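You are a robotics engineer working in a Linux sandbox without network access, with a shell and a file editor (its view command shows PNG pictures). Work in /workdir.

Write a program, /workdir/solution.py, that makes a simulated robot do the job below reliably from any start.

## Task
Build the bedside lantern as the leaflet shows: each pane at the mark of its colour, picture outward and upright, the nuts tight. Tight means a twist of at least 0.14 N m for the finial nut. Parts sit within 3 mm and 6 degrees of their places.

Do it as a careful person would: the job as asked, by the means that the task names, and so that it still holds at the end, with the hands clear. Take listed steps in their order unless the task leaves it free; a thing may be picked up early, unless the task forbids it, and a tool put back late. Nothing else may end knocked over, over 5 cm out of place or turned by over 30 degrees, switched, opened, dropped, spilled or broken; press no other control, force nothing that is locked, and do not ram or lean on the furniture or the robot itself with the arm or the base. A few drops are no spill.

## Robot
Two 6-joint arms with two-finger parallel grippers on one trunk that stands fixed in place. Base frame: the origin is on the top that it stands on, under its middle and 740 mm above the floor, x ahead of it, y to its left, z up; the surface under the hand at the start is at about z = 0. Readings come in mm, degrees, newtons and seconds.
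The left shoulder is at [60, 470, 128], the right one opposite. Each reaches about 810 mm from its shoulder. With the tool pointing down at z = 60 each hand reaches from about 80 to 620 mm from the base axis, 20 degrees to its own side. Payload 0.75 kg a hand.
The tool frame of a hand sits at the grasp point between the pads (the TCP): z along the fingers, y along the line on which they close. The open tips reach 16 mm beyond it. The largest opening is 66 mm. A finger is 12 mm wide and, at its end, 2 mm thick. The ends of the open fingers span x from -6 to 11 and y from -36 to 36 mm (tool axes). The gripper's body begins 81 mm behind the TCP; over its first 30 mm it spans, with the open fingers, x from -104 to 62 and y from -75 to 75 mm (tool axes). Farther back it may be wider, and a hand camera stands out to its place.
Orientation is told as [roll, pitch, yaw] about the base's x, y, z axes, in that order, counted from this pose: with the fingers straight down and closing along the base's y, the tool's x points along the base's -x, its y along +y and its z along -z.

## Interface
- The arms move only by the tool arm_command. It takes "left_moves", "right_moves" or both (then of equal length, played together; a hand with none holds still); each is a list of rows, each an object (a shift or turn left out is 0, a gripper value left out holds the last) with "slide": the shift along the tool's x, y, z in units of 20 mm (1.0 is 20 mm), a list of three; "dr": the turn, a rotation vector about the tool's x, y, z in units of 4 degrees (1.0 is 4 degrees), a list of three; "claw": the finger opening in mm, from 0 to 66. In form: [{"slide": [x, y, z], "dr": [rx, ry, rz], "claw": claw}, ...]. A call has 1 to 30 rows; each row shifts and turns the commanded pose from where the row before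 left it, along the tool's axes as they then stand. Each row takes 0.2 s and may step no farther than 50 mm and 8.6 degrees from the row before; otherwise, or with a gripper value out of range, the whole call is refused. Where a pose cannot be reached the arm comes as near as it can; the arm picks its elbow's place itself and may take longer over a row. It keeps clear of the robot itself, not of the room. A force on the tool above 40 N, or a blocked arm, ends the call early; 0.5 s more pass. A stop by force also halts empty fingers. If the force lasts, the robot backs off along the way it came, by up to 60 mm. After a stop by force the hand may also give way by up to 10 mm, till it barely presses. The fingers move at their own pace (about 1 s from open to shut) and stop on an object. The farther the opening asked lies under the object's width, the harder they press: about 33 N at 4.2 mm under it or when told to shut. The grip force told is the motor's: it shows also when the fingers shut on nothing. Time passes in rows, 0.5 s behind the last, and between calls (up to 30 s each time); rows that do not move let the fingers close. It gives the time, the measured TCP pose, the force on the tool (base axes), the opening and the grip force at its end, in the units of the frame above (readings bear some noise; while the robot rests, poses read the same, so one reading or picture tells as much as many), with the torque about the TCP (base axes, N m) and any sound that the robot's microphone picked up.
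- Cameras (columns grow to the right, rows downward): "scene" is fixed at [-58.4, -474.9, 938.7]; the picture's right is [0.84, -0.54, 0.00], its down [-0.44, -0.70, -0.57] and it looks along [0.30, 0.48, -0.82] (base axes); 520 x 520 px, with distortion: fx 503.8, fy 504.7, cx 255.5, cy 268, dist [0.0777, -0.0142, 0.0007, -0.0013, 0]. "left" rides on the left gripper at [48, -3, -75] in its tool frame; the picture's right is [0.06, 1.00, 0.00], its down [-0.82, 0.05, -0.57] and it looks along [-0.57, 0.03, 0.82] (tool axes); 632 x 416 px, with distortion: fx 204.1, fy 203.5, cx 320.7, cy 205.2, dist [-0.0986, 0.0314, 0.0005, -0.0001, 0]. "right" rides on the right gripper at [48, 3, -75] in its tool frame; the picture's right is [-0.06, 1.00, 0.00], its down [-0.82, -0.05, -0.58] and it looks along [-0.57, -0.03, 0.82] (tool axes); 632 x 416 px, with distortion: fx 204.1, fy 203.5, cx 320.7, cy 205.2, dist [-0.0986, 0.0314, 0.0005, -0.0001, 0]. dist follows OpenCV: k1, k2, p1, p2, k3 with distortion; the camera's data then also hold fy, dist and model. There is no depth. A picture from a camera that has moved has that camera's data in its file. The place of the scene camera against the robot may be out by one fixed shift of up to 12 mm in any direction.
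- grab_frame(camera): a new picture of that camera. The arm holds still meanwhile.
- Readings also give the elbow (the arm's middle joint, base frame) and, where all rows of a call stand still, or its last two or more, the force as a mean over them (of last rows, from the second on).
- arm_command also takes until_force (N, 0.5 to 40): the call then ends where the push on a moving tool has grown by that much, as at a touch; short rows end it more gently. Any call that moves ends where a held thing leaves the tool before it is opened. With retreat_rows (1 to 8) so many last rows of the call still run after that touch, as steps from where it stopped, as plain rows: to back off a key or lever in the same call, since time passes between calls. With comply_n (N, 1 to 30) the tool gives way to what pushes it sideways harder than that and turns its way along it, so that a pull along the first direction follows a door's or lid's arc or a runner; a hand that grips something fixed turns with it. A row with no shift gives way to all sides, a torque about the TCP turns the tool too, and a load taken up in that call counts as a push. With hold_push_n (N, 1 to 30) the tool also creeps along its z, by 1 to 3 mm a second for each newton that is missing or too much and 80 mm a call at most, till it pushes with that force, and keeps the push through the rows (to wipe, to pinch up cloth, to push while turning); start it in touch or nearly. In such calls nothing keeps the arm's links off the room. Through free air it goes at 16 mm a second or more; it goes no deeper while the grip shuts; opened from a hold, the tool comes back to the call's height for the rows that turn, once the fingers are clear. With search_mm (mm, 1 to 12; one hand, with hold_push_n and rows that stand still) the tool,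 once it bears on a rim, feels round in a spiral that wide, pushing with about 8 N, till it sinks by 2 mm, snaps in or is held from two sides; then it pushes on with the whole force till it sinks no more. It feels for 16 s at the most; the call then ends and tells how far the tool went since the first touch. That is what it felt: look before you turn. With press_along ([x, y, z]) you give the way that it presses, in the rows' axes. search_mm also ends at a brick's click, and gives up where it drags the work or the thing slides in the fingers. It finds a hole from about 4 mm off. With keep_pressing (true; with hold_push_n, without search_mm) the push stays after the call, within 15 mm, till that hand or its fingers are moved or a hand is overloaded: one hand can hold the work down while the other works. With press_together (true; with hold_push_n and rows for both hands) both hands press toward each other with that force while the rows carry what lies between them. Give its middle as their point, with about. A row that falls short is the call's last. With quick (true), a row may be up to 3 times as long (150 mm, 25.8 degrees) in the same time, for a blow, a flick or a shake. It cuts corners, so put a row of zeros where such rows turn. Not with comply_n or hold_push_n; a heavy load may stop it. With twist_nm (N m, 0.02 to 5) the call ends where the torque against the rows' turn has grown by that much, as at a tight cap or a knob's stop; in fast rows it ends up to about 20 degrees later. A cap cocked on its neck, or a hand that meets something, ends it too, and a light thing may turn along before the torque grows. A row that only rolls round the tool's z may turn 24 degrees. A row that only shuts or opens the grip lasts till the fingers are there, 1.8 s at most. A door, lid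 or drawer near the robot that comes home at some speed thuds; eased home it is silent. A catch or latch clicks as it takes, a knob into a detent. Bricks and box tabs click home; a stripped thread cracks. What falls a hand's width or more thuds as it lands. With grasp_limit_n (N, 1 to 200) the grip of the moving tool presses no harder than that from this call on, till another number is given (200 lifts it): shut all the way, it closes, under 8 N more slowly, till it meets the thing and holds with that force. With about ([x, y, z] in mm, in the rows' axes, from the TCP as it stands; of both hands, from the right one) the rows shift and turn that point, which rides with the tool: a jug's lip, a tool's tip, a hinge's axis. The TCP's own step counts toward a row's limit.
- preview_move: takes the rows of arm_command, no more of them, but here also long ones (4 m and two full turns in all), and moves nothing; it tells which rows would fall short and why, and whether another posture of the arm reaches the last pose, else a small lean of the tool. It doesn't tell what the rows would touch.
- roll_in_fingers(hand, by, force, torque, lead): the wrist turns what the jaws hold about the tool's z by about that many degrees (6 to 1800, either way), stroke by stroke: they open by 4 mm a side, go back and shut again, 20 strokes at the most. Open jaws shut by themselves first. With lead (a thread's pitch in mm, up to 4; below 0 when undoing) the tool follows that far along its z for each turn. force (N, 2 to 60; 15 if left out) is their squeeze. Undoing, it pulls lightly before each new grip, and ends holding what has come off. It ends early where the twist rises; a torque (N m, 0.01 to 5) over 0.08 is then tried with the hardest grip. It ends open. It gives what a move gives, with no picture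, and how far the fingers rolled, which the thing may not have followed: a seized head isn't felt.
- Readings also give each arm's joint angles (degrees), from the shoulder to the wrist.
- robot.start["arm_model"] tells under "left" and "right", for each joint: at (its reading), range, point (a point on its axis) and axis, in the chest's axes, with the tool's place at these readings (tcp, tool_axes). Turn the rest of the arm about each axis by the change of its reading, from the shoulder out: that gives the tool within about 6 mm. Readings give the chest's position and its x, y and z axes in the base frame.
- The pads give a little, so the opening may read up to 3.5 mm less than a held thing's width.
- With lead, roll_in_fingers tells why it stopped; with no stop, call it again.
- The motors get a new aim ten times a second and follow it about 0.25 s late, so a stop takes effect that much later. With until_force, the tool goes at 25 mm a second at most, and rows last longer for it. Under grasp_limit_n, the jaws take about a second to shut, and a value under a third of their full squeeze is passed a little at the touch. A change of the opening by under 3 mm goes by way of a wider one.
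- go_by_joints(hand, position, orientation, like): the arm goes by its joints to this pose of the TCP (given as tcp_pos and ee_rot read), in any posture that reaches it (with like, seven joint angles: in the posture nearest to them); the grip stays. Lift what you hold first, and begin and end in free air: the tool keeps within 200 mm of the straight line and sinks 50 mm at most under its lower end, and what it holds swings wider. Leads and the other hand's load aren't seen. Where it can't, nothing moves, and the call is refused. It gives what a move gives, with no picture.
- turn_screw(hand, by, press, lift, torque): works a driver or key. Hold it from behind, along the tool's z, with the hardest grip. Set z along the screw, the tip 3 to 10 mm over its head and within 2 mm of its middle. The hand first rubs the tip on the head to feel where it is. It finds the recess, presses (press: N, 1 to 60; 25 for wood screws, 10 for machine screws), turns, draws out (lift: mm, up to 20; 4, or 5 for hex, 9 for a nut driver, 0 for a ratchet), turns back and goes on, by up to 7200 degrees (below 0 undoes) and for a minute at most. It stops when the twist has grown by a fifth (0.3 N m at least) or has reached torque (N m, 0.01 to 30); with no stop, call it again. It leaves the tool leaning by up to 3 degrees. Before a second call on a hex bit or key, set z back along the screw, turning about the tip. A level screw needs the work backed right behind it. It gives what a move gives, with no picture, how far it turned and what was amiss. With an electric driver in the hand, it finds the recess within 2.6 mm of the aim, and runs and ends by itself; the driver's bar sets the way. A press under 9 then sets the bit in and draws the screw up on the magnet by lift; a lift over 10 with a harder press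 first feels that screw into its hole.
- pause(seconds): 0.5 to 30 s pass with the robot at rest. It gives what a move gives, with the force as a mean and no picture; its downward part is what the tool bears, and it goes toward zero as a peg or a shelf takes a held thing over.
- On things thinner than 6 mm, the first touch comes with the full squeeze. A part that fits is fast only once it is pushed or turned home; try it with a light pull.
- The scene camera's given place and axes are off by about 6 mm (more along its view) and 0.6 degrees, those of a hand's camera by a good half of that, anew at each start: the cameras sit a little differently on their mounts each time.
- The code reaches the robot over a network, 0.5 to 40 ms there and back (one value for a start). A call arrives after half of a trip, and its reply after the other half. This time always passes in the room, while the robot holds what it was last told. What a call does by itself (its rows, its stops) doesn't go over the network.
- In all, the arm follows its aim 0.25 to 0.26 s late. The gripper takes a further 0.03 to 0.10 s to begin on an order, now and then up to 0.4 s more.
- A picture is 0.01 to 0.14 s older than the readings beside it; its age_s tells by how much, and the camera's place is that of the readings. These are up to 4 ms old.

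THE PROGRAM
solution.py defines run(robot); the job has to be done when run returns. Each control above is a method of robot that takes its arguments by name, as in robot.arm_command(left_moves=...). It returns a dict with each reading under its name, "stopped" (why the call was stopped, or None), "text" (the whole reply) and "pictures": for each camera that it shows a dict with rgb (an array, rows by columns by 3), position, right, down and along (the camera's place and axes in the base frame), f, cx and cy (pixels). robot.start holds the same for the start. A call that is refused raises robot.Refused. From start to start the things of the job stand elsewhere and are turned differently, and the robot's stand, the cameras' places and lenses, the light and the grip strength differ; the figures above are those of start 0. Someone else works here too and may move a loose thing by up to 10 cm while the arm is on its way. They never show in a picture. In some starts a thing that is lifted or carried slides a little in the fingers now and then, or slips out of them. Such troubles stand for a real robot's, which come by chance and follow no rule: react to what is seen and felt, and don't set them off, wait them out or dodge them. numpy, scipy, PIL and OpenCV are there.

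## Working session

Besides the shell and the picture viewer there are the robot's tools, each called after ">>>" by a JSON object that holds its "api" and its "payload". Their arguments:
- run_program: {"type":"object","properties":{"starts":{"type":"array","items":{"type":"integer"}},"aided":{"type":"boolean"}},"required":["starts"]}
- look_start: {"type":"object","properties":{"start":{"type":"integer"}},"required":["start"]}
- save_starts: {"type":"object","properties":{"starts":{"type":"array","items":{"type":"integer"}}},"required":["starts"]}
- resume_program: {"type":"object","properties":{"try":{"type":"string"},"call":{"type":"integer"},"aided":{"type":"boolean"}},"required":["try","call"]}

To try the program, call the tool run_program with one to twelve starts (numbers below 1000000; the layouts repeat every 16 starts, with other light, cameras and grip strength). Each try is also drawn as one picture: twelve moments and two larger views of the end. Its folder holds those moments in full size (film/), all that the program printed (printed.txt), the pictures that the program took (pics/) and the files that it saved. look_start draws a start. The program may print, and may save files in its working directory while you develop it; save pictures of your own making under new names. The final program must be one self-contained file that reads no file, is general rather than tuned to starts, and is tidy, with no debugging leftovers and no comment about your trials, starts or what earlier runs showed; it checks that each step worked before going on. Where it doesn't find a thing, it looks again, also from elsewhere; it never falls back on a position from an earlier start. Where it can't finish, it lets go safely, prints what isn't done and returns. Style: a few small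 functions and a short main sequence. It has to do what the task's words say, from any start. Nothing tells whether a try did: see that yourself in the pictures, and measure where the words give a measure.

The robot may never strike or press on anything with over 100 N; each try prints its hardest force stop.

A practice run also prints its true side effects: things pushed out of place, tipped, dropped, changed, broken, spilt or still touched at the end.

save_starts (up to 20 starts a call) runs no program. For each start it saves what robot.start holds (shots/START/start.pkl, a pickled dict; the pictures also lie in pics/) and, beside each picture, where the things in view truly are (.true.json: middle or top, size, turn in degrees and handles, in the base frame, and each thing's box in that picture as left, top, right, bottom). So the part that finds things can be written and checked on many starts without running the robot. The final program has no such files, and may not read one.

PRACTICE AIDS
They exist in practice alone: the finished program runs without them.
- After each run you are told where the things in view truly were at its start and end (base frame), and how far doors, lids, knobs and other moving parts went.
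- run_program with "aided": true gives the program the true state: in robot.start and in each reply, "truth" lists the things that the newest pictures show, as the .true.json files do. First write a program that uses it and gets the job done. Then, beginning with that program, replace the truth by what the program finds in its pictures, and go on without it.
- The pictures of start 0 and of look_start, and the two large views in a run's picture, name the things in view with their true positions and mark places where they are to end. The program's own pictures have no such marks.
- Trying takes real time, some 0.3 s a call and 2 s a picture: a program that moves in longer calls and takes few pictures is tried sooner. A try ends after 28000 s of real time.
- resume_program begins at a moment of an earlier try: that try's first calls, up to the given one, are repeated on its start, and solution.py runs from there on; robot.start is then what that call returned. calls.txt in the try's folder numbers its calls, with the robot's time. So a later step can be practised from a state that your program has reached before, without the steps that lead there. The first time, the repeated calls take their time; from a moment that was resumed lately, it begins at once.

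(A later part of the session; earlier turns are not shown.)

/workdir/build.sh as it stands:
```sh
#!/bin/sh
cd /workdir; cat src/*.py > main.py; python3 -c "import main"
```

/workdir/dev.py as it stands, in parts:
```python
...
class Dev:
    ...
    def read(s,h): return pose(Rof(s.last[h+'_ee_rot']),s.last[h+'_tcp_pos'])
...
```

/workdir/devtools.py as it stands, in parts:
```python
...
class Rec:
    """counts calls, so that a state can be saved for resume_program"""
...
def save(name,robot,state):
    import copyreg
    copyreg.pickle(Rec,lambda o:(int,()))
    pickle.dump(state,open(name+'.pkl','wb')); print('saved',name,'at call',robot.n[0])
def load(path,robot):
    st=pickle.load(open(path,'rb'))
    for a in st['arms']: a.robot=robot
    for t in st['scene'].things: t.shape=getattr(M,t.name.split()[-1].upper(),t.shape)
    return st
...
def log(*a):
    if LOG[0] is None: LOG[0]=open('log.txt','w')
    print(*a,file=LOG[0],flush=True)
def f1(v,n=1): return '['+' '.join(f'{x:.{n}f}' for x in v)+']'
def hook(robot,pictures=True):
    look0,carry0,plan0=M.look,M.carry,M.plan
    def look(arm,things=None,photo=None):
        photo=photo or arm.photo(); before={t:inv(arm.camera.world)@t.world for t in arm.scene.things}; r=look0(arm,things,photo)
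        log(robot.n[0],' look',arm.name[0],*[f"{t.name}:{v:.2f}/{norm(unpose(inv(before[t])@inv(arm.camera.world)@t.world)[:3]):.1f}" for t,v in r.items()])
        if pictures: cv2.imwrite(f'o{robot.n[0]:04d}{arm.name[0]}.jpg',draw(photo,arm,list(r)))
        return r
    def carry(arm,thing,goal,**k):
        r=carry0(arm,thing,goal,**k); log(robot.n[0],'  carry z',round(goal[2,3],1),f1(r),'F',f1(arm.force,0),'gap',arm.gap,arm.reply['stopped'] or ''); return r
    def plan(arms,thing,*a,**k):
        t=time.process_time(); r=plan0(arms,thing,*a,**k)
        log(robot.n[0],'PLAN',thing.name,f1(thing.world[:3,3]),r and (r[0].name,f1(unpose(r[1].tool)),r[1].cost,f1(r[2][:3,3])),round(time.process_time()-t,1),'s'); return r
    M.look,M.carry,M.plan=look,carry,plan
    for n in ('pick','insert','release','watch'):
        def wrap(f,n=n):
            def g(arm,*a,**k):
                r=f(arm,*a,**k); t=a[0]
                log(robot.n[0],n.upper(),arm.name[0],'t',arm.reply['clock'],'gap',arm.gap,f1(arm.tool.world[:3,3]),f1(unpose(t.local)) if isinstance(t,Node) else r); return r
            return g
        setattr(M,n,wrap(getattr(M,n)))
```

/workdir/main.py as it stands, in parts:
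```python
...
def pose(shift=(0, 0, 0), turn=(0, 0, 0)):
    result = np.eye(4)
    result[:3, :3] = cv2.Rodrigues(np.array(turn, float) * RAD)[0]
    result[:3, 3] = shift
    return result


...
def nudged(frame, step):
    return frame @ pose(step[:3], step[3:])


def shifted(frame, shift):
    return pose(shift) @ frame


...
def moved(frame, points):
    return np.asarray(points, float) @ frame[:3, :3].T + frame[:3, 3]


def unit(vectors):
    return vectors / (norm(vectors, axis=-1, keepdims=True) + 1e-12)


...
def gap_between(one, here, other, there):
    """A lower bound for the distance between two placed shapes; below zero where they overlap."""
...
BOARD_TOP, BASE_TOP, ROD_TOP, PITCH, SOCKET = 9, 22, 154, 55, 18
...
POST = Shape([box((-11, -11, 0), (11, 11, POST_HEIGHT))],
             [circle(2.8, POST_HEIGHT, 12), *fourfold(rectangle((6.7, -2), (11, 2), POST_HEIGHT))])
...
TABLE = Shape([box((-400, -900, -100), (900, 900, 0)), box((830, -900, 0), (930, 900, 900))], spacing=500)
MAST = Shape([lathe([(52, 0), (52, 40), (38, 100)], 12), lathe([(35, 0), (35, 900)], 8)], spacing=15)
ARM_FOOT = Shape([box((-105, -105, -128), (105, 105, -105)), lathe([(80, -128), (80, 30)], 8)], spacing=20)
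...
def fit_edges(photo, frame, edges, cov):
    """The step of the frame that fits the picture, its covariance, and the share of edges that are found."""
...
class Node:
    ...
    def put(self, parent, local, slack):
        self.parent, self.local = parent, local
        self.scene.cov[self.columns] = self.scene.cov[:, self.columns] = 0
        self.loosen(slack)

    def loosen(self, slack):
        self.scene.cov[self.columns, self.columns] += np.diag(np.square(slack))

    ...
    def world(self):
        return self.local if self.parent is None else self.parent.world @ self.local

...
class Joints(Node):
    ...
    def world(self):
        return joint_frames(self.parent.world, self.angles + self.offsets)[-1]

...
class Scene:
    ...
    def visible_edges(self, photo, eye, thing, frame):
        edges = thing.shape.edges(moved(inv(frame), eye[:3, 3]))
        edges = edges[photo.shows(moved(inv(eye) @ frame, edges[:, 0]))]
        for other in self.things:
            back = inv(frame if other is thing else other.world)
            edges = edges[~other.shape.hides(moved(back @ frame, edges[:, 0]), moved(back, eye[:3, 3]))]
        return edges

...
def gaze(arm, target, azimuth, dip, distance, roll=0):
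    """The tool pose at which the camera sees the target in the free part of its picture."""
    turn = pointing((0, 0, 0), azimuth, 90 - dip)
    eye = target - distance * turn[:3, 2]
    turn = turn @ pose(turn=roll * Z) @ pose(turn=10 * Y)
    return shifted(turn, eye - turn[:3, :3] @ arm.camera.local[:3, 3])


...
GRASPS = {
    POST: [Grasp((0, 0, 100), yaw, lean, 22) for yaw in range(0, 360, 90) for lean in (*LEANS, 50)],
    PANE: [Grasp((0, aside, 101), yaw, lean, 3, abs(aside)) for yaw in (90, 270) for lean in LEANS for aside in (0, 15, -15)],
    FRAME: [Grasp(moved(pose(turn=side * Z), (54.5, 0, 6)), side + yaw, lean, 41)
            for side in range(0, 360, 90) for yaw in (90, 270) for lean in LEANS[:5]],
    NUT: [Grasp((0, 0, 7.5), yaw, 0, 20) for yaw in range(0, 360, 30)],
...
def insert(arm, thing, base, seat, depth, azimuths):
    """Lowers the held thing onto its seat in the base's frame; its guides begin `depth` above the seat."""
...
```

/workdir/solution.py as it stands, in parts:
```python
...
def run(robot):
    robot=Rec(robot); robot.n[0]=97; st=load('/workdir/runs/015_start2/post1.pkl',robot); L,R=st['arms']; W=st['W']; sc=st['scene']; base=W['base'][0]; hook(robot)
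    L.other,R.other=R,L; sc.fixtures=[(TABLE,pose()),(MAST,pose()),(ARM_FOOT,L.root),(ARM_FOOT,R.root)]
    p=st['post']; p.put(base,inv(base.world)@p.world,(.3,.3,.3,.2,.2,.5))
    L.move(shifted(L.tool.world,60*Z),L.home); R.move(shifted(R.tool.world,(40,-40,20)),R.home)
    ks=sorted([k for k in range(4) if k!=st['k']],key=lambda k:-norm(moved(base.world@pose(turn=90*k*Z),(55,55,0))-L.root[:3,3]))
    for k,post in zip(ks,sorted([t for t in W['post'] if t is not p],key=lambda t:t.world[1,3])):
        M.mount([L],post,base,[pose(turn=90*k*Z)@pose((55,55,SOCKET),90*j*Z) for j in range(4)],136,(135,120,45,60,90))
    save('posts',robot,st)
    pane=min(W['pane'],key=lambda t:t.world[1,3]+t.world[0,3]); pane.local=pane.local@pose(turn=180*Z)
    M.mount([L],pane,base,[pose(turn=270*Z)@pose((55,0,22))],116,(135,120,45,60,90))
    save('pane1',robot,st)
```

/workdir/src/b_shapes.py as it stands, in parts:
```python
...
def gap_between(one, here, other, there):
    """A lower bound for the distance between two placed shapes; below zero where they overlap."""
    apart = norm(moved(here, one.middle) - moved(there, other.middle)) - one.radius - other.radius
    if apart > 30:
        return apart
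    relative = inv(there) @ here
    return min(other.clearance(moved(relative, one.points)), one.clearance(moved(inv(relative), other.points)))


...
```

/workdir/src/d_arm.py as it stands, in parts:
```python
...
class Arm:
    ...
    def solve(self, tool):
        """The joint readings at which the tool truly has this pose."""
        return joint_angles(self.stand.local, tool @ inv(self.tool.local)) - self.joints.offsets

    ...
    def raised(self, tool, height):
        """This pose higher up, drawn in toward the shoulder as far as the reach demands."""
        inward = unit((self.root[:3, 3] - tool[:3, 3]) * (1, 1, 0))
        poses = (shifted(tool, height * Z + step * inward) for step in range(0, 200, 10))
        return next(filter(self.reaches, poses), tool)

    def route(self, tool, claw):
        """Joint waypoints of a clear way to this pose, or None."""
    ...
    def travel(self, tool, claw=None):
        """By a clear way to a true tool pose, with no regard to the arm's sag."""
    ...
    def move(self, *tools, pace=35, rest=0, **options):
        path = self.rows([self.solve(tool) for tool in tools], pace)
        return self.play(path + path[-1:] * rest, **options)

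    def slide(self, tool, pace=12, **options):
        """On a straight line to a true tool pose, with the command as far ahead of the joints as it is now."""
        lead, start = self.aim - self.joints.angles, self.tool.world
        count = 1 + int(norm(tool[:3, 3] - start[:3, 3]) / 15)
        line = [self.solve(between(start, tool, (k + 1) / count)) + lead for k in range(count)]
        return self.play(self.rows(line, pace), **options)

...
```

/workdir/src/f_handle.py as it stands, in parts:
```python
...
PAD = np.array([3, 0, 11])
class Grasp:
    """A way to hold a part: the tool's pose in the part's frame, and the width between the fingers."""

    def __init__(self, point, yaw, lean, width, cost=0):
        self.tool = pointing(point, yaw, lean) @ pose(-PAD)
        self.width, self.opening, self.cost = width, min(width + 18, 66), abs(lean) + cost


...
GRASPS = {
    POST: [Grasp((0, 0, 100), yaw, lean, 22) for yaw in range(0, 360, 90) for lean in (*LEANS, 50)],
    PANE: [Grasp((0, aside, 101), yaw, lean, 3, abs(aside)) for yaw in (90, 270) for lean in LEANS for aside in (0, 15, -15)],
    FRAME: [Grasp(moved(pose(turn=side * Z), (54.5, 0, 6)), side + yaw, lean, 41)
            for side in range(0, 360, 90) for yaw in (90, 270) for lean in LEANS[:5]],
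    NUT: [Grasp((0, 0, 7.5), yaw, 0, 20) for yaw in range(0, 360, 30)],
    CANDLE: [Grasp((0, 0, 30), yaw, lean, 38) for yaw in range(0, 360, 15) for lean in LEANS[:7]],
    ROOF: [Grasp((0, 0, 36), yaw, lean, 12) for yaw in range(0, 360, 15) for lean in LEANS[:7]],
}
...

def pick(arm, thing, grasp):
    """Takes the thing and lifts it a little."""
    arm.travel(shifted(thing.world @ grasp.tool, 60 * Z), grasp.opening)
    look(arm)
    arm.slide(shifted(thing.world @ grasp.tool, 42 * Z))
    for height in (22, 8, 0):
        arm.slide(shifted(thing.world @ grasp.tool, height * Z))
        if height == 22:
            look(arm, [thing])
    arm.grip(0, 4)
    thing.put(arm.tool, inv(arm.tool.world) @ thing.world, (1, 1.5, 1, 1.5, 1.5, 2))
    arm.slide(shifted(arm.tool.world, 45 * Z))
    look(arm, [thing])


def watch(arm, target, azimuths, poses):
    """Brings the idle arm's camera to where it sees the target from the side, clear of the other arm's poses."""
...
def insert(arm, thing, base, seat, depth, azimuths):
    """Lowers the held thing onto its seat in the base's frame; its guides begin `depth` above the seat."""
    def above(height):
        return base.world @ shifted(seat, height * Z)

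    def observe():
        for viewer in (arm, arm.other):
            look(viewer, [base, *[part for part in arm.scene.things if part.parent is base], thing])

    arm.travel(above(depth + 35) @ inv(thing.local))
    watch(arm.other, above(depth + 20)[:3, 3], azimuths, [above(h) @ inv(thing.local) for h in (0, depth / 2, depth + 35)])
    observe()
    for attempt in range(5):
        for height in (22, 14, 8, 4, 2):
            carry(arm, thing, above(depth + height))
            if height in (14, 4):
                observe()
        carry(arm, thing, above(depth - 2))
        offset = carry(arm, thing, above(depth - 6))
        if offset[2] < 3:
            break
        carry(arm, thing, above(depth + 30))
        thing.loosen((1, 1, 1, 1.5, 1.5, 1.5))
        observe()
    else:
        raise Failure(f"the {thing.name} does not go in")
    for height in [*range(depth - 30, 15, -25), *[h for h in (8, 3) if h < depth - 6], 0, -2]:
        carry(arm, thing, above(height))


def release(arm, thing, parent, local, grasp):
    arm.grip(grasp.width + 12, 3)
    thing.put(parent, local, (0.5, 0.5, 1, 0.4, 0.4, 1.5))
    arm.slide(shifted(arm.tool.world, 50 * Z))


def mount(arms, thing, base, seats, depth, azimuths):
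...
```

>>> {"api": "resume_program", "payload": {"try": "015_start2", "call": 97, "aided": true}}

```text
start 2: the program crashed; ended at 113 s after 12 calls; force stops 0; side effects: lantern post2 is still touched; picture: runs/018_start2/film.png
truly, at the start (base frame, mm): lantern base middle [261.0, 15.0, 86.0], turned -180.0 degrees; battery candle middle [130.0, -212.0, 19.0], turned -87.0 degrees; corner post middle [225.0, 190.0, 69.0], turned -90.0 degrees; corner post middle [225.0, 256.0, 69.0], turned -90.0 degrees; corner post middle [225.0, 322.0, 69.0], turned -90.0 degrees; corner post middle [225.0, 388.0, 69.0], turned -90.0 degrees; lantern pane middle [443.0, 355.0, 67.0], turned -90.0 degrees; lantern pane middle [325.0, 220.0, 67.0], turned -90.0 degrees; lantern pane middle [323.0, 355.0, 67.0], turned -90.0 degrees; lantern pane middle [443.0, 220.0, 67.0], turned -90.0 degrees; top frame middle [410.0, -155.0, 25.0], turned -90.0 degrees; lantern roof middle [399.0, -357.0, 28.0], turned -93.0 degrees; finial nut middle [229.0, -255.0, 21.0], turned -77.0 degrees; finial nut middle [297.0, -249.0, 21.0], turned -168.0 degrees; finial nut middle [411.0, -285.0, 21.0], turned 90.0 degrees; finial nut middle [469.0, -285.0, 21.0], turned 90.0 degrees
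truly, at the end (base frame, mm): lantern base middle [261.0, 15.0, 86.0], turned -180.0 degrees; battery candle middle [130.0, -212.0, 19.0], turned -87.0 degrees; corner post middle [206.0, 70.0, 87.0], turned -90.0 degrees; corner post middle [224.0, 258.0, 92.0], turned -90.0 degrees; corner post middle [225.0, 322.0, 69.0], turned -90.0 degrees; corner post middle [225.0, 388.0, 69.0], turned -90.0 degrees; lantern pane middle [443.0, 355.0, 67.0], turned -90.0 degrees; lantern pane middle [325.0, 220.0, 67.0], turned -90.0 degrees; lantern pane middle [323.0, 355.0, 67.0], turned -90.0 degrees; lantern pane middle [443.0, 220.0, 67.0], turned -90.0 degrees; top frame middle [410.0, -155.0, 25.0], turned -90.0 degrees; lantern roof middle [399.0, -357.0, 28.0], turned -93.0 degrees; finial nut middle [229.0, -255.0, 21.0], turned -77.0 degrees; finial nut middle [297.0, -249.0, 21.0], turned -168.0 degrees; finial nut middle [411.0, -285.0, 21.0], turned 90.0 degrees; finial nut middle [469.0, -285.0, 21.0], turned 90.0 degrees
Traceback (most recent call last):
  File "solution.py", line 10, in run
    M.mount([L],post,base,[pose(turn=90*k*Z)@pose((55,55,SOCKET),90*j*Z) for j in range(4)],136,(135,120,45,60,90))
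    ~~~~~~~^^^^^^^^^^^^^^^^^^^^^^^^^^^^^^^^^^^^^^^^^^^^^^^^^^^^^^^^^^^^^^^^^^^^^^^^^^^^^^^^^^^^^^^^^^^^^^^^^^^^^^^^
  File "/workdir/main.py", line 706, in mount
    insert(arm, thing, base, seat, depth, azimuths)
    ~~~~~~^^^^^^^^^^^^^^^^^^^^^^^^^^^^^^^^^^^^^^^^^
  File "/workdir/devtools.py", line 95, in g
    r=f(arm,*a,**k); t=a[0]
  File "/workdir/main.py", line 671, in insert
    arm.travel(above(depth + 35) @ inv(thing.local))
    ~~~~~~~~~~^^^^^^^^^^^^^^^^^^^^^^^^^^^^^^^^^^^^^^
  File "/workdir/main.py", line 524, in travel
    raise Failure(f"the {self.name} arm finds no clear way")
main.Failure: the left arm finds no clear way
```

```bash
cd /workdir/runs/018_start2 && cat log.txt; tail -12 calls.txt | cut -c1-200; cd ..; python3 ../tools/m.py /tmp/m.png 2 0.5 0 018_start2/o0104l.jpg 018_start2/o0109l.jpg 2>&1 | tail -1; cat ../tools/m.py
```

```text
99 PLAN post [225.5 255.9 9.1] ('left', '[-2.9 0.0 111.0 0.0 150.0 0.0]', 30, '[316.9 -41.2 27.2]') 0.1 s
101  look l base:0.81/1.1 post:0.86/1.1 pane:0.80/1.3 post:0.78/1.3 pane:0.69/2.1 post:0.80/0.9 pane:0.98/1.7 frame:0.84/1.8 pane:0.87/2.3
104  look l post:0.90/0.3
109  look l post:0.63/3.3
109 PICK l t 112.9 gap 21.3 [223.0 257.6 157.0] [52.8 -3.6 96.7 1.7 -150.9 -3.3]
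98 98.8 s arm_command
99 102.4 s arm_command
100 105.2 s arm_command
101 105.2 s grab_frame
102 106.5 s arm_command
103 107.6 s arm_command
104 107.6 s grab_frame
105 108.8 s arm_command
106 109.7 s arm_command
107 111.4 s arm_command
108 112.9 s arm_command
109 112.9 s grab_frame

import sys,cv2,numpy as np
# montage: m.py out cols scale [rot] files...
out,cols,sc=sys.argv[1],int(sys.argv[2]),float(sys.argv[3]); fs=sys.argv[4:]
rot=False
if fs[0]=='rot': rot=True;fs=fs[1:]
ims=[]
for f in fs:
    im=cv2.imread(f)
    if rot: im=im[::-1,::-1].copy()
    im=cv2.resize(im,None,fx=sc,fy=sc,interpolation=cv2.INTER_CUBIC if sc>1 else cv2.INTER_AREA)
    cv2.putText(im,f.split('/')[-1][:-4],(3,14),0,0.45,(0,255,255),1)
    ims.append(im)
h=max(i.shape[0] for i in ims);w=max(i.shape[1] for i in ims)
ims=[cv2.copyMakeBorder(i,0,h-i.shape[0],0,w-i.shape[1],0) for i in ims]
while len(ims)%cols: ims.append(np.zeros_like(ims[0]))
cv2.imwrite(out,np.vstack([np.hstack(ims[i:i+cols]) for i in range(0,len(ims),cols)]))
```

```bash
cd /workdir/runs; python3 ../tools/m.py /tmp/m.png 2 0.6 018_start2/o0104l.jpg 018_start2/o0109l.jpg 017_start2/o0104l.jpg 017_start2/o0109l.jpg
```

```text
(no output)
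```

View /tmp/m.png

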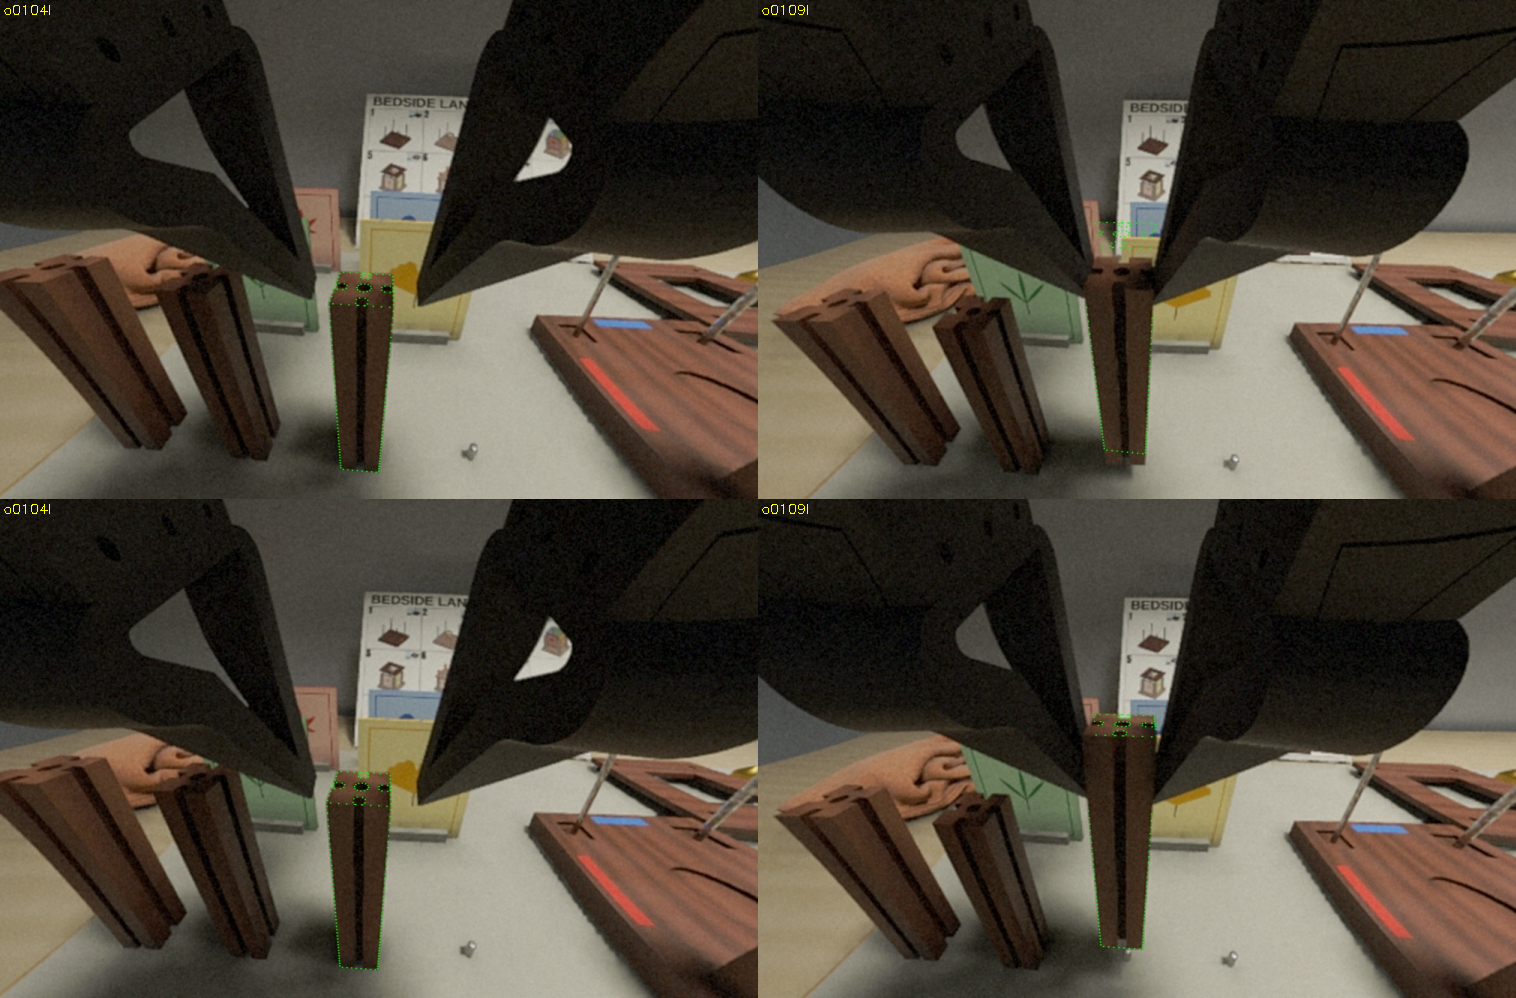

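```bash
cd /workdir && python3 - <<'E'
s=open('src/e_look.py').read()
s+='''def best_fit(photo, camera, thing, guesses, slack):
    """Fits the thing from each of several poses. Gives the largest share of edges found, and that fit's pose."""
    eye, fits = camera.world, [(0, guesses[0])]
    for guess in guesses:
        edges = thing.scene.visible_edges(photo, eye, thing, guess)
        if len(edges) >= 12:
            step, _, found = fit_edges(photo, inv(eye) @ guess, edges, np.diag(np.square(slack)))
            fits.append((found, nudged(guess, step)))
    return max(fits, key=lambda fit: fit[0])


'''
open('src/e_look.py','w').write(s)
s=open('src/f_handle.py').read()
s=s.replace("Grasp((0, 0, 100), yaw, lean, 22)","Grasp((0, 0, 85), yaw, lean, 22)").replace("Grasp((0, aside, 101)","Grasp((0, aside, 85)")
s=s.replace('''def pick(arm''','''def check_hold(arm, thing):
    """Measures how the thing sits in the fingers, where it may have slid or swung."""
    photo, pad = arm.photo(), arm.tool.world @ pose(PAD)
    down = unit(-pad[2, :3] * (1, 0, 1))
    guesses = [pad @ pose(slide * down, swing * Y) @ inv(pad) @ thing.world for slide in range(0, 30, 5) for swing in (0, 6, -6)]
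    found, frame = best_fit(photo, arm.camera, thing, guesses, (1.5, 1.5, 2, 1.5, 1.5, 1.5))
    thing.put(arm.tool, inv(arm.tool.world) @ frame, (1, 1, 1, 1, 1, 1.5))
    return look(arm, [thing], photo)


def pick(arm''')
s=s.replace('''    arm.slide(shifted(arm.tool.world, 45 * Z))
    look(arm, [thing])
''','''    arm.slide(shifted(arm.tool.world, 45 * Z))
    check_hold(arm, thing)
''')
s=s.replace('''    watch(arm.other, above(depth + 20)''','''    check_hold(arm, thing)
    watch(arm.other, above(depth + 20)''')
s=s.replace('''    arm.travel(shifted(thing.world @ grasp.tool, 60 * Z), grasp.opening)
    look(arm)
    arm.slide(shifted(thing.world @ grasp.tool, 42 * Z))
    for height in (22, 8, 0):
        arm.slide(shifted(thing.world @ grasp.tool, height * Z))
        if height == 22:
            look(arm, [thing])
''','''    arm.travel(shifted(thing.world @ grasp.tool, (grasp.depth + 45) * Z), grasp.opening)
    look(arm)
    for height in (grasp.depth + 25, grasp.depth + 10, 8, 0):
        arm.slide(shifted(thing.world @ grasp.tool, height * Z))
        if height == grasp.depth + 10:
            look(arm, [thing])
''')
s=s.replace("def __init__(self, point, yaw, lean, width, cost=0):","def __init__(self, point, yaw, lean, width, depth, cost=0):")
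s=s.replace("self.width, self.opening, self.cost = width, min(width + 18, 66), abs(lean) + cost","self.width, self.depth, self.opening, self.cost = width, depth, min(width + 18, 66), abs(lean) + cost")
s=s.replace("yaw, lean, 22)","yaw, lean, 22, 35)").replace("yaw, lean, 3, abs","yaw, lean, 3, 30, abs").replace("lean, 41)","lean, 41, 5)").replace("yaw, 0, 20)","yaw, 0, 20, 16)").replace("yaw, lean, 38)","yaw, lean, 38, 15)").replace("yaw, lean, 12)","yaw, lean, 12, 8)")
s=s.replace("arm.slide(shifted(arm.tool.world, 50 * Z))","arm.slide(shifted(arm.tool.world, (grasp.depth + 35) * Z))")
open('src/f_handle.py','w').write(s)
s=open('devtools.py').read()
s=s.replace("('pick','insert','release','watch')","('pick','insert','release','watch','check_hold')")
open('devtools.py','w').write(s)
E
./build.sh
```

```text
(no output)
```

>>> {"api": "resume_program", "payload": {"try": "015_start2", "call": 97, "aided": true}}

```text
start 2: the program crashed; ended at 113 s after 12 calls; force stops 0; side effects: lantern post2 is still touched; picture: runs/019_start2/film.png
truly, at the start (base frame, mm): lantern base middle [261.0, 15.0, 86.0], turned -180.0 degrees; battery candle middle [130.0, -212.0, 19.0], turned -87.0 degrees; corner post middle [225.0, 190.0, 69.0], turned -90.0 degrees; corner post middle [225.0, 256.0, 69.0], turned -90.0 degrees; corner post middle [225.0, 322.0, 69.0], turned -90.0 degrees; corner post middle [225.0, 388.0, 69.0], turned -90.0 degrees; lantern pane middle [443.0, 355.0, 67.0], turned -90.0 degrees; lantern pane middle [325.0, 220.0, 67.0], turned -90.0 degrees; lantern pane middle [323.0, 355.0, 67.0], turned -90.0 degrees; lantern pane middle [443.0, 220.0, 67.0], turned -90.0 degrees; top frame middle [410.0, -155.0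, 25.0], turned -90.0 degrees; lantern roof middle [399.0, -357.0, 28.0], turned -93.0 degrees; finial nut middle [229.0, -255.0, 21.0], turned -77.0 degrees; finial nut middle [297.0, -249.0, 21.0], turned -168.0 degrees; finial nut middle [411.0, -285.0, 21.0], turned 90.0 degrees; finial nut middle [469.0, -285.0, 21.0], turned 90.0 degrees
truly, at the end (base frame, mm): lantern base middle [261.0, 15.0, 86.0], turned -180.0 degrees; battery candle middle [130.0, -212.0, 19.0], turned -87.0 degrees; corner post middle [206.0, 70.0, 87.0], turned -90.0 degrees; corner post middle [224.0, 259.0, 106.0], turned -90.0 degrees; corner post middle [225.0, 322.0, 69.0], turned -90.0 degrees; corner post middle [225.0, 388.0, 69.0], turned -90.0 degrees; lantern pane middle [443.0, 355.0, 67.0], turned -90.0 degrees; lantern pane middle [325.0, 220.0, 67.0], turned -90.0 degrees; lantern pane middle [323.0, 355.0, 67.0], turned -90.0 degrees; lantern pane middle [443.0, 220.0, 67.0], turned -90.0 degrees; top frame middle [410.0, -155.0, 25.0], turned -90.0 degrees; lantern roof middle [399.0, -357.0, 28.0], turned -93.0 degrees; finial nut middle [229.0, -255.0, 21.0], turned -77.0 degrees; finial nut middle [297.0, -249.0, 21.0], turned -168.0 degrees; finial nut middle [411.0, -285.0, 21.0], turned 90.0 degrees; finial nut middle [469.0, -285.0, 21.0], turned 90.0 degrees
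Traceback (most recent call last):
  File "solution.py", line 10, in run
    M.mount([L],post,base,[pose(turn=90*k*Z)@pose((55,55,SOCKET),90*j*Z) for j in range(4)],136,(135,120,45,60,90))
    ~~~~~~~^^^^^^^^^^^^^^^^^^^^^^^^^^^^^^^^^^^^^^^^^^^^^^^^^^^^^^^^^^^^^^^^^^^^^^^^^^^^^^^^^^^^^^^^^^^^^^^^^^^^^^^^
  File "/workdir/main.py", line 727, in mount
    insert(arm, thing, base, seat, depth, azimuths)
    ~~~~~~^^^^^^^^^^^^^^^^^^^^^^^^^^^^^^^^^^^^^^^^^
  File "/workdir/devtools.py", line 95, in g
    r=f(arm,*a,**k); t=a[0]
  File "/workdir/main.py", line 691, in insert
    arm.travel(above(depth + 35) @ inv(thing.local))
    ~~~~~~~~~~^^^^^^^^^^^^^^^^^^^^^^^^^^^^^^^^^^^^^^
  File "/workdir/main.py", line 524, in travel
    raise Failure(f"the {self.name} arm finds no clear way")
main.Failure: the left arm finds no clear way
```

```bash
cd /workdir && cat runs/019_start2/log.txt && cat >> devtools.py <<'E'
import contextlib,traceback
@contextlib.contextmanager
def guard(robot,st):
    try: yield
    except Exception as e:
        tb=e.__traceback__; loc={}
        while tb:
            loc.update({k:v for k,v in tb.tb_frame.f_locals.items() if isinstance(v,(np.ndarray,Node,Arm,Grasp,float))}); tb=tb.tb_next
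        save('crash',robot,dict(st,loc=loc)); log(traceback.format_exc()); print('CRASH',repr(e))
def explain(a,way,claw=66):
    sc=a.scene; held=[t for t in sc.things if t.parent is a.tool]
    for p,q_ in zip(way,way[1:]):
      for q in np.linspace(p,q_,6):
        body=a.body(q,claw); body+=[(t.shape,body[0][1]@t.local) for t in held]
        obs=[(t.shape,t.world,t.name) for t in sc.things if t not in held]+[(*f,'fix%d'%i) for i,f in enumerate(sc.fixtures)]+[(*b,'other') for b in a.other.body(a.other.joints.angles,a.other.gap)]
        g=sorted((round(gap_between(*b,*o[:2])),i,o[2]) for o in obs for i,b in enumerate(body))
        print(f1(body[0][1][:3,3],0),f1(q,0),g[:3])
E
cat > /tmp/dbg.py <<'E'
import sys; sys.path.insert(0,'/workdir')
from devtools import *
st=load('/workdir/runs/015_start2/post1.pkl',None); L,R=st['arms']; W=st['W']; sc=st['scene']; base=W['base'][0]
L.other,R.other=R,L; sc.fixtures=[(TABLE,pose()),(MAST,pose()),(ARM_FOOT,L.root),(ARM_FOOT,R.root)]
p=st['post']; p.put(base,inv(base.world)@p.world,(.3,.3,.3,.2,.2,.5))
R.joints.angles=R.solve(R.home)
post=sorted([t for t in W['post'] if t is not p],key=lambda t:t.world[1,3])[0]
ks=sorted([k for k in range(4) if k!=st['k']],key=lambda k:-norm(moved(base.world@pose(turn=90*k*Z),(55,55,0))-L.root[:3,3]));k=ks[0]
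arm,g,goal=plan([L],post,[base.world@pose(turn=90*k*Z)@pose((55,55,SOCKET),90*j*Z) for j in range(4)],GRASPS[POST],171)
L.joints.angles=L.solve(shifted(post.world@g.tool,42*Z)); L.gap=21; post.put(L.tool,inv(g.tool),np.ones(6))
T=shifted(goal,171*Z)@g.tool
print(L.route(T,21))
explain(L,[L.joints.angles,L.solve(L.raised(L.tool.world,160)),L.solve(T)],21)
E
python3 /tmp/dbg.py
```

```text
99 PLAN post [225.5 255.9 9.1] ('left', '[-2.9 0.0 96.0 0.0 150.0 0.0]', 30, '[316.9 -41.2 27.2]') 0.0 s
101  look l base:0.81/1.4 post:0.86/1.5 pane:0.67/1.7 post:0.77/1.7 pane:0.90/4.5 post:0.78/1.3 pane:0.92/1.8 frame:0.86/1.7 pane:0.85/2.7
104  look l post:0.90/0.2
109  look l post:0.81/0.1
109 CHECK_HOLD l t 113.3 gap 21.0 [222.8 258.6 141.3] [44.8 -0.2 82.9 1.0 -150.3 -0.5]
109 PICK l t 113.3 gap 21.0 [222.8 258.6 141.3] [44.8 -0.2 82.9 1.0 -150.3 -0.5]
[array([-73.48, -10.73, 122.17,  32.27,  63.28, -87.55]), array([-57.99,  41.29,  27.4 , -14.86,  85.09,  28.71]), array([-57.99,  41.29,  27.4 , -14.86,  85.09,  28.71])]
[222 256 147] [-73 -11 122 32 63 -88] [(28, 0, 'post'), (34, 0, 'pane'), (42, 2, 'fix2')]
[226 249 179] [-73 -11 116 32 69 -84] [(33, 2, 'post'), (37, 0, 'base'), (40, 0, 'pane')]
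[228 246 212] [-73 -12 111 31 74 -81] [(42, 0, 'fix2'), (42, 2, 'pane'), (52, 2, 'base')]
[228 246 244] [-73 -13 105 30 80 -78] [(35, 2, 'pane'), (35, 2, 'post'), (63, 2, 'pane')]
[226 249 276] [-73 -13 99 29 85 -74] [(33, 1, 'fix2'), (62, 2, 'post'), (64, 2, 'pane')]
[222 256 307] [-73 -14 93 29 91 -71] [(45, 1, 'fix2'), (89, 2, 'post'), (94, 2, 'pane')]
[222 256 307] [-73 -14 93 29 91 -71] [(45, 1, 'fix2'), (89, 2, 'post'), (94, 2, 'pane')]
[231 191 317] [-70 -3 80 20 90 -51] [(67, 2, 'base'), (68, 1, 'fix2'), (99, 2, 'pane')]
[245 126 320] [-67 8 67 11 89 -31] [(30, 2, 'base'), (85, 0, 'base'), (85, 2, 'post')]
[265 64 317] [-64 19 54 3 87 -11] [(49, 2, 'base'), (67, 0, 'base'), (78, 2, 'post')]
[289 8 308] [-61 30 41 -6 86 9] [(50, 0, 'other'), (50, 2, 'base'), (52, 0, 'base')]
[317 -38 294] [-58 41 27 -15 85 29] [(30, 0, 'other'), (35, 2, 'base'), (39, 0, 'base')]
```

```bash
cd /workdir && sed -i 's/if apart > 30:/if apart > 50:/' src/b_shapes.py && ./build.sh && cat > solution.py <<'E'
import sys; sys.path.insert(0,'/workdir')
from devtools import *
def run(robot):
  robot=Rec(robot); robot.n[0]=97; st=load('/workdir/runs/015_start2/post1.pkl',robot); L,R=st['arms']; W=st['W']; sc=st['scene']; base=W['base'][0]; hook(robot)
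  with guard(robot,st):
    L.other,R.other=R,L; sc.fixtures=[(TABLE,pose()),(MAST,pose()),(ARM_FOOT,L.root),(ARM_FOOT,R.root)]
    p=st['post']; p.put(base,inv(base.world)@p.world,(.3,.3,.3,.2,.2,.5))
    L.move(shifted(L.tool.world,60*Z),L.home); R.move(shifted(R.tool.world,(40,-40,20)),R.home)
    ks=sorted([k for k in range(4) if k!=st['k']],key=lambda k:-norm(moved(base.world@pose(turn=90*k*Z),(55,55,0))-L.root[:3,3]))
    for k,post in zip(ks,sorted([t for t in W['post'] if t is not p],key=lambda t:t.world[1,3])):
        M.mount([L],post,base,[pose(turn=90*k*Z)@pose((55,55,SOCKET),90*j*Z) for j in range(4)],136,(135,120,45,60,90))
    save('posts',robot,st)
    pane=min(W['pane'],key=lambda t:t.world[1,3]+t.world[0,3]); pane.local=pane.local@pose(turn=180*Z)
    M.mount([L],pane,base,[pose(turn=270*Z)@pose((55,0,22))],116,(135,120,45,60,90))
    save('pane1',robot,st)
E
sed -i 's/> 45$/> 45/' src/f_handle.py
```

```text
(no output)
```

>>> {"api": "resume_program", "payload": {"try": "015_start2", "call": 97, "aided": true}}

```text
start 2: the program ran to its end; ended at 247 s after 153 calls; force stops 0; side effects: none; picture: runs/020_start2/film.png
truly, at the start (base frame, mm): lantern base middle [261.0, 15.0, 86.0], turned -180.0 degrees; battery candle middle [130.0, -212.0, 19.0], turned -87.0 degrees; corner post middle [225.0, 190.0, 69.0], turned -90.0 degrees; corner post middle [225.0, 256.0, 69.0], turned -90.0 degrees; corner post middle [225.0, 322.0, 69.0], turned -90.0 degrees; corner post middle [225.0, 388.0, 69.0], turned -90.0 degrees; lantern pane middle [443.0, 355.0, 67.0], turned -90.0 degrees; lantern pane middle [325.0, 220.0, 67.0], turned -90.0 degrees; lantern pane middle [323.0, 355.0, 67.0], turned -90.0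 degrees; lantern pane middle [443.0, 220.0, 67.0], turned -90.0 degrees; top frame middle [410.0, -155.0, 25.0], turned -90.0 degrees; lantern roof middle [399.0, -357.0, 28.0], turned -93.0 degrees; finial nut middle [229.0, -255.0, 21.0], turned -77.0 degrees; finial nut middle [297.0, -249.0, 21.0], turned -168.0 degrees; finial nut middle [411.0, -285.0, 21.0], turned 90.0 degrees; finial nut middle [469.0, -285.0, 21.0], turned 90.0 degrees
truly, at the end (base frame, mm): lantern base middle [261.0, 14.0, 86.0], turned -180.0 degrees; battery candle middle [130.0, -212.0, 19.0], turned -87.0 degrees; corner post middle [206.0, 70.0, 87.0], turned -89.0 degrees; corner post middle [316.0, -41.0, 87.0], turned -178.0 degrees; corner post middle [207.0, -41.0, 87.0], turned -90.0 degrees; corner post middle [316.0, 70.0, 87.0], turned -89.0 degrees; lantern pane middle [442.0, 355.0, 67.0], turned -90.0 degrees; lantern pane middle [207.0, 13.0, 89.0], turned -90.0 degrees; lantern pane middle [323.0, 355.0, 67.0], turned -90.0 degrees; lantern pane middle [443.0, 220.0, 67.0], turned -90.0 degrees; top frame middle [410.0, -155.0, 25.0], turned -90.0 degrees; lantern roof middle [399.0, -357.0, 28.0], turned -93.0 degrees; finial nut middle [229.0, -255.0, 21.0], turned -77.0 degrees; finial nut middle [297.0, -249.0, 21.0], turned -168.0 degrees; finial nut middle [411.0, -285.0, 21.0], turned 90.0 degrees; finial nut middle [469.0, -285.0, 21.0], turned 90.0 degrees
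saved posts at call 213
saved pane1 at call 250
```

```bash
cd /workdir/runs/020_start2 && grep -E "PLAN|PICK|HOLD|WATCH|INSERT" log.txt | cut -c1-150; sed -n '/PLAN pane/,$p' log.txt | cut -c1-150; ls o02[2-5]*
```

```text
99 PLAN post [225.5 255.9 9.1] ('left', '[-2.9 0.0 96.0 0.0 150.0 0.0]', 30, '[316.9 -41.2 27.2]') 0.0 s
109 CHECK_HOLD l t 113.4 gap 21.3 [222.5 258.6 142.7] [45.7 -1.0 82.6 1.8 -150.0 -1.4]
109 PICK l t 113.4 gap 21.3 [222.5 258.6 142.7] [45.7 -1.0 82.6 1.8 -150.0 -1.4]
111 CHECK_HOLD l t 117.3 gap 21.3 [316.7 -39.5 292.6] [46.0 -0.9 82.6 1.2 -149.9 -1.2]
112 WATCH r t 123.2 gap 66.1 [409.1 -189.6 279.7] True
133 INSERT l t 137.7 gap 21.0 [316.8 -40.1 122.1] [46.0 -0.9 82.6 1.4 -150.0 -1.2]
137 PLAN post [225.3 322.5 8.8] ('left', '[0.0 2.9 96.0 110.4 110.4 -29.6]', 30, '[206.9 -41.5 27.0]') 0.0 s
147 CHECK_HOLD l t 153.9 gap 21.0 [222.0 324.9 144.2] [45.5 0.6 83.8 -109.6 -110.7 30.3]
147 PICK l t 153.9 gap 21.0 [222.0 324.9 144.2] [45.5 0.6 83.8 -109.6 -110.7 30.3]
149 CHECK_HOLD l t 157.8 gap 21.0 [205.2 -37.4 292.4] [45.5 0.6 83.7 -110.0 -110.9 30.0]
150 WATCH r t 159.5 gap 66.1 [334.2 -159.7 280.9] True
171 INSERT l t 174.6 gap 21.0 [207.2 -39.5 122.4] [45.4 0.6 83.7 -110.1 -110.8 30.0]
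175 PLAN post [225.1 388.4 9.0] ('left', '[-0.0 -1.0 96.4 122.0 122.0 -10.7]', 10, '[316.4 69.0 27.2]') 0.0 s
185 CHECK_HOLD l t 190.4 gap 21.3 [222.4 386.8 144.6] [17.9 0.5 93.3 -122.1 -122.1 11.2]
185 PICK l t 190.4 gap 21.3 [222.4 386.8 144.6] [17.9 0.5 93.3 -122.1 -122.1 11.2]
187 CHECK_HOLD l t 194.5 gap 21.3 [318.1 65.8 288.9] [18.2 0.3 93.3 -121.5 -122.4 11.2]
188 WATCH r t 196.6 gap 66.1 [404.1 -81.2 286.9] True
209 INSERT l t 211.1 gap 21.3 [316.2 68.0 122.3] [18.2 0.4 93.3 -121.9 -122.1 11.2]
213 PLAN pane [324.9 219.7 8.9] ('left', '[0.0 1.0 96.4 -122.0 122.0 10.7]', 10, '[206.6 13.5 30.9]') 0.0 s
223 CHECK_HOLD l t 224.8 gap 2.0 [322.6 218.6 138.0] [17.5 0.6 92.6 121.9 -121.8 -10.1]
223 PICK l t 224.8 gap 2.0 [322.6 218.6 138.0] [17.5 0.6 92.6 121.9 -121.8 -10.1]
225 CHECK_HOLD l t 228.6 gap 2.0 [209.0 10.2 267.9] [18.2 0.0 94.2 121.9 -121.9 -11.0]
226 WATCH r t 230.5 gap 66.1 [335.6 -104.5 262.6] True
246 INSERT l t 243.6 gap 2.0 [207.2 11.6 126.1] [18.1 0.0 93.5 122.0 -121.9 -10.9]
213 PLAN pane [324.9 219.7 8.9] ('left', '[0.0 1.0 96.4 -122.0 122.0 10.7]', 10, '[206.6 13.5 30.9]') 0.0 s
215  look l base:0.87/0.4 pane:0.86/0.8 pane:0.59/0.8 frame:0.94/0.3 post:0.90/0.3 post:0.90/0.3 nut:0.61/0.5 nut:0.79/0.3 nut:0.83/0.4
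218  look l pane:0.81/0.1
223  look l pane:0.84/0.0
223 CHECK_HOLD l t 224.8 gap 2.0 [322.6 218.6 138.0] [17.5 0.6 92.6 121.9 -121.8 -10.1]
223 PICK l t 224.8 gap 2.0 [322.6 218.6 138.0] [17.5 0.6 92.6 121.9 -121.8 -10.1]
225  look l pane:0.91/0.4
225 CHECK_HOLD l t 228.6 gap 2.0 [209.0 10.2 267.9] [18.2 0.0 94.2 121.9 -121.9 -11.0]
226 WATCH r t 230.5 gap 66.1 [335.6 -104.5 262.6] True
227  look l pane:0.92/0.1 base:0.85/0.2 post:0.60/0.2 post:0.97/0.2 post:0.87/0.4 post:0.84/0.1
228  look r base:0.74/0.8 pane:0.70/1.3 post:0.87/0.7 post:0.92/0.9 post:0.91/0.9 post:0.71/0.9
229   carry z 169.2 [-0.8 -0.4 0.6 -0.3 -0.2 0.1] F [4 -11 3] gap 2.0 
230   carry z 161.2 [-0.3 -0.2 -0.2 0.3 0.1 0.2] F [4 -10 4] gap 2.0 
231  look l pane:0.91/0.1 base:0.83/0.2 post:0.65/0.2 post:0.95/0.2 post:0.87/0.3 post:0.89/0.2
232  look r base:0.75/0.2 pane:0.63/0.2 post:0.87/0.2 post:0.95/0.3 post:0.90/0.2 post:0.70/0.3
233   carry z 155.2 [1.0 1.1 0.3 0.3 0.0 -0.1] F [3 -10 3] gap 2.0 
234   carry z 151.2 [1.4 -0.1 1.0 0.1 -0.1 -0.2] F [3 -9 4] gap 2.0 
235  look l pane:0.95/0.1 base:0.85/0.1 post:0.51/0.1 post:1.00/0.1 post:0.91/0.1 post:0.93/0.1
236  look r base:0.77/0.1 pane:0.67/0.2 post:0.89/0.1 post:0.95/0.2 post:0.91/0.1 post:0.71/0.2
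237   carry z 149.2 [0.1 -0.0 1.6 0.1 0.2 -0.1] F [-0 -1 -3] gap 2.0 
238   carry z 145.2 [-0.6 0.4 1.1 0.1 0.2 0.1] F [3 -7 4] gap 2.0 
239   carry z 141.2 [-0.2 -0.1 -2.1 -0.2 0.1 0.2] F [2 -8 2] gap 2.0 
240   carry z 117.2 [0.3 -1.4 -2.3 -0.6 -0.2 0.1] F [3 -10 3] gap 2.0 
241   carry z 92.2 [0.5 0.0 0.3 0.0 -0.2 -0.3] F [2 -10 2] gap 2.0 
242   carry z 67.2 [-0.6 0.7 3.8 0.5 -0.0 0.1] F [2 -7 2] gap 2.0 
243   carry z 39.2 [-0.8 1.0 8.6 1.2 0.4 0.3] F [-1 1 2] gap 2.0 
244   carry z 34.2 [-0.9 -0.1 -0.1 0.0 0.2 -0.1] F [-0 1 1] gap 2.0 
245   carry z 31.2 [-0.9 0.6 -0.1 0.0 0.2 -0.1] F [1 -0 2] gap 2.0 
246   carry z 29.2 [-1.0 0.9 1.6 0.1 0.2 -0.1] F [1 -3 9] gap 2.0 
246 INSERT l t 243.6 gap 2.0 [207.2 11.6 126.1] [18.1 0.0 93.5 122.0 -121.9 -10.9]
248 RELEASE l t 247.2 gap 14.8 [206.5 11.8 173.6] [-0.0 -55.0 22.0 0.0 0.0 -90.0]
249  look l base:0.86/0.3 pane:0.83/1.1 post:0.49/0.2 post:0.91/0.2 post:0.95/0.3 post:0.94/0.3 nut:0.88/0.1
250  look r base:0.47/0.1 post:0.27/0.1 pane:0.74/2.6 post:0.21/0.1 post:0.25/0.1 post:0.19/0.1 pane:0.35/0.3 pane:0.60/0.5 pane:0.46/0.3
o0223l.jpg
o0225l.jpg
o0227l.jpg
o0228r.jpg
o0231l.jpg
o0232r.jpg
o0235l.jpg
o0236r.jpg
o0249l.jpg
o0250r.jpg
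```

```bash
cd /workdir/runs/020_start2; python3 ../../tools/m.py /tmp/m.png 2 0.6 o0235l.jpg o0236r.jpg o0249l.jpg o0250r.jpg
```

```text
(no output)
```

View /tmp/m.png

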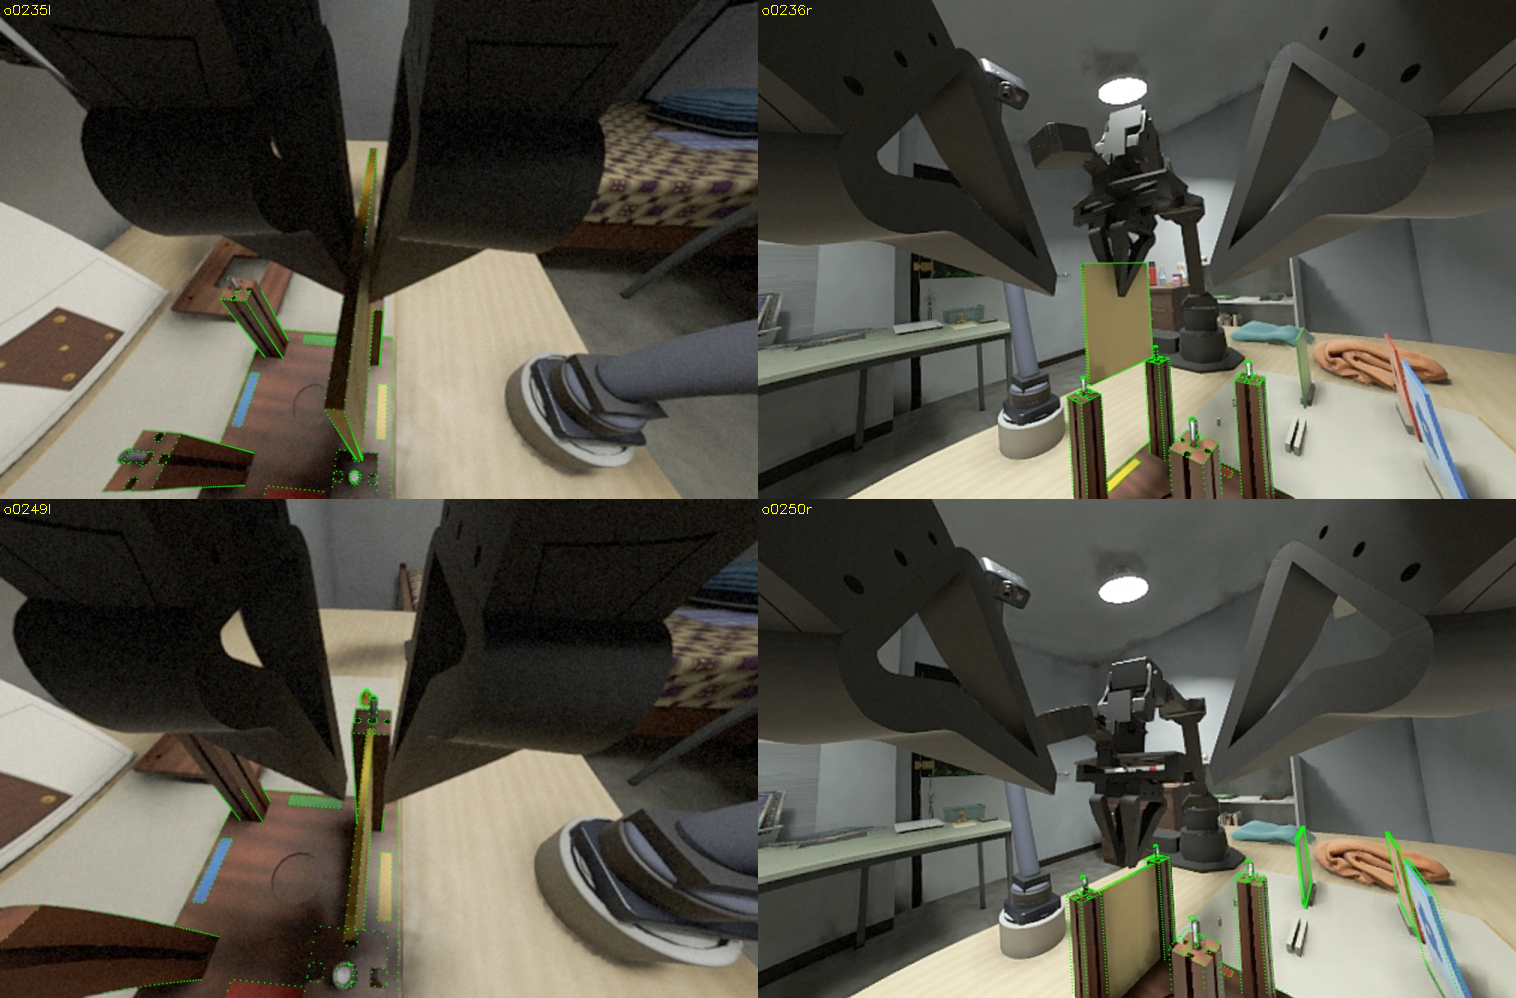

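```bash
cd /workdir && cat > solution.py <<'E'
import sys; sys.path.insert(0,'/workdir')
from devtools import *
def run(robot):
  robot=Rec(robot); robot.n[0]=250; st=load('/workdir/runs/020_start2/pane1.pkl',robot); L,R=st['arms']; W=st['W']; sc=st['scene']; base=W['base'][0]; hook(robot)
  with guard(robot,st):
    base.loosen((1.5,1.5,.1,.05,.05,.7)); M.look(R); M.look(L)
    P=[p for p in W['pane'] if p.parent is None]
    for where,ang in (((323,355),0),((443,220),90),((443,355),180)):
        pane=min(P,key=lambda t:norm(t.world[:2,3]-where)); pane.local=pane.local@pose(turn=180*Z)
        M.mount([L],pane,base,[pose(turn=ang*Z)@pose((55,0,22))],116,(135,120,45,60,90))
    save('panes',robot,st)
    L.travel(L.home)
    f=W['frame'][0]
    for az in (60,110):
        R.travel(gaze(R,f.world[:3,3],az,30,230),66); M.look(R)
    M.mount([R],f,base,[pose((0,0,138),90*k*Z) for k in range(4)],16,(-45,-60,-90,-120))
    save('frame',robot,st)
E
python3 - <<'E'
s=open('src/f_handle.py').read()
s=s.replace('''    thing.put(parent, local, (0.5''','''    parent.loosen((1.5, 1.5, 0.1, 0.05, 0.05, 0.7))
    thing.put(parent, local, (0.5''')
s=s.replace("(54.5, 0, 6)","(54.5, 0, 3)")
open('src/f_handle.py','w').write(s)
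E
./build.sh
```

```text
(no output)
```

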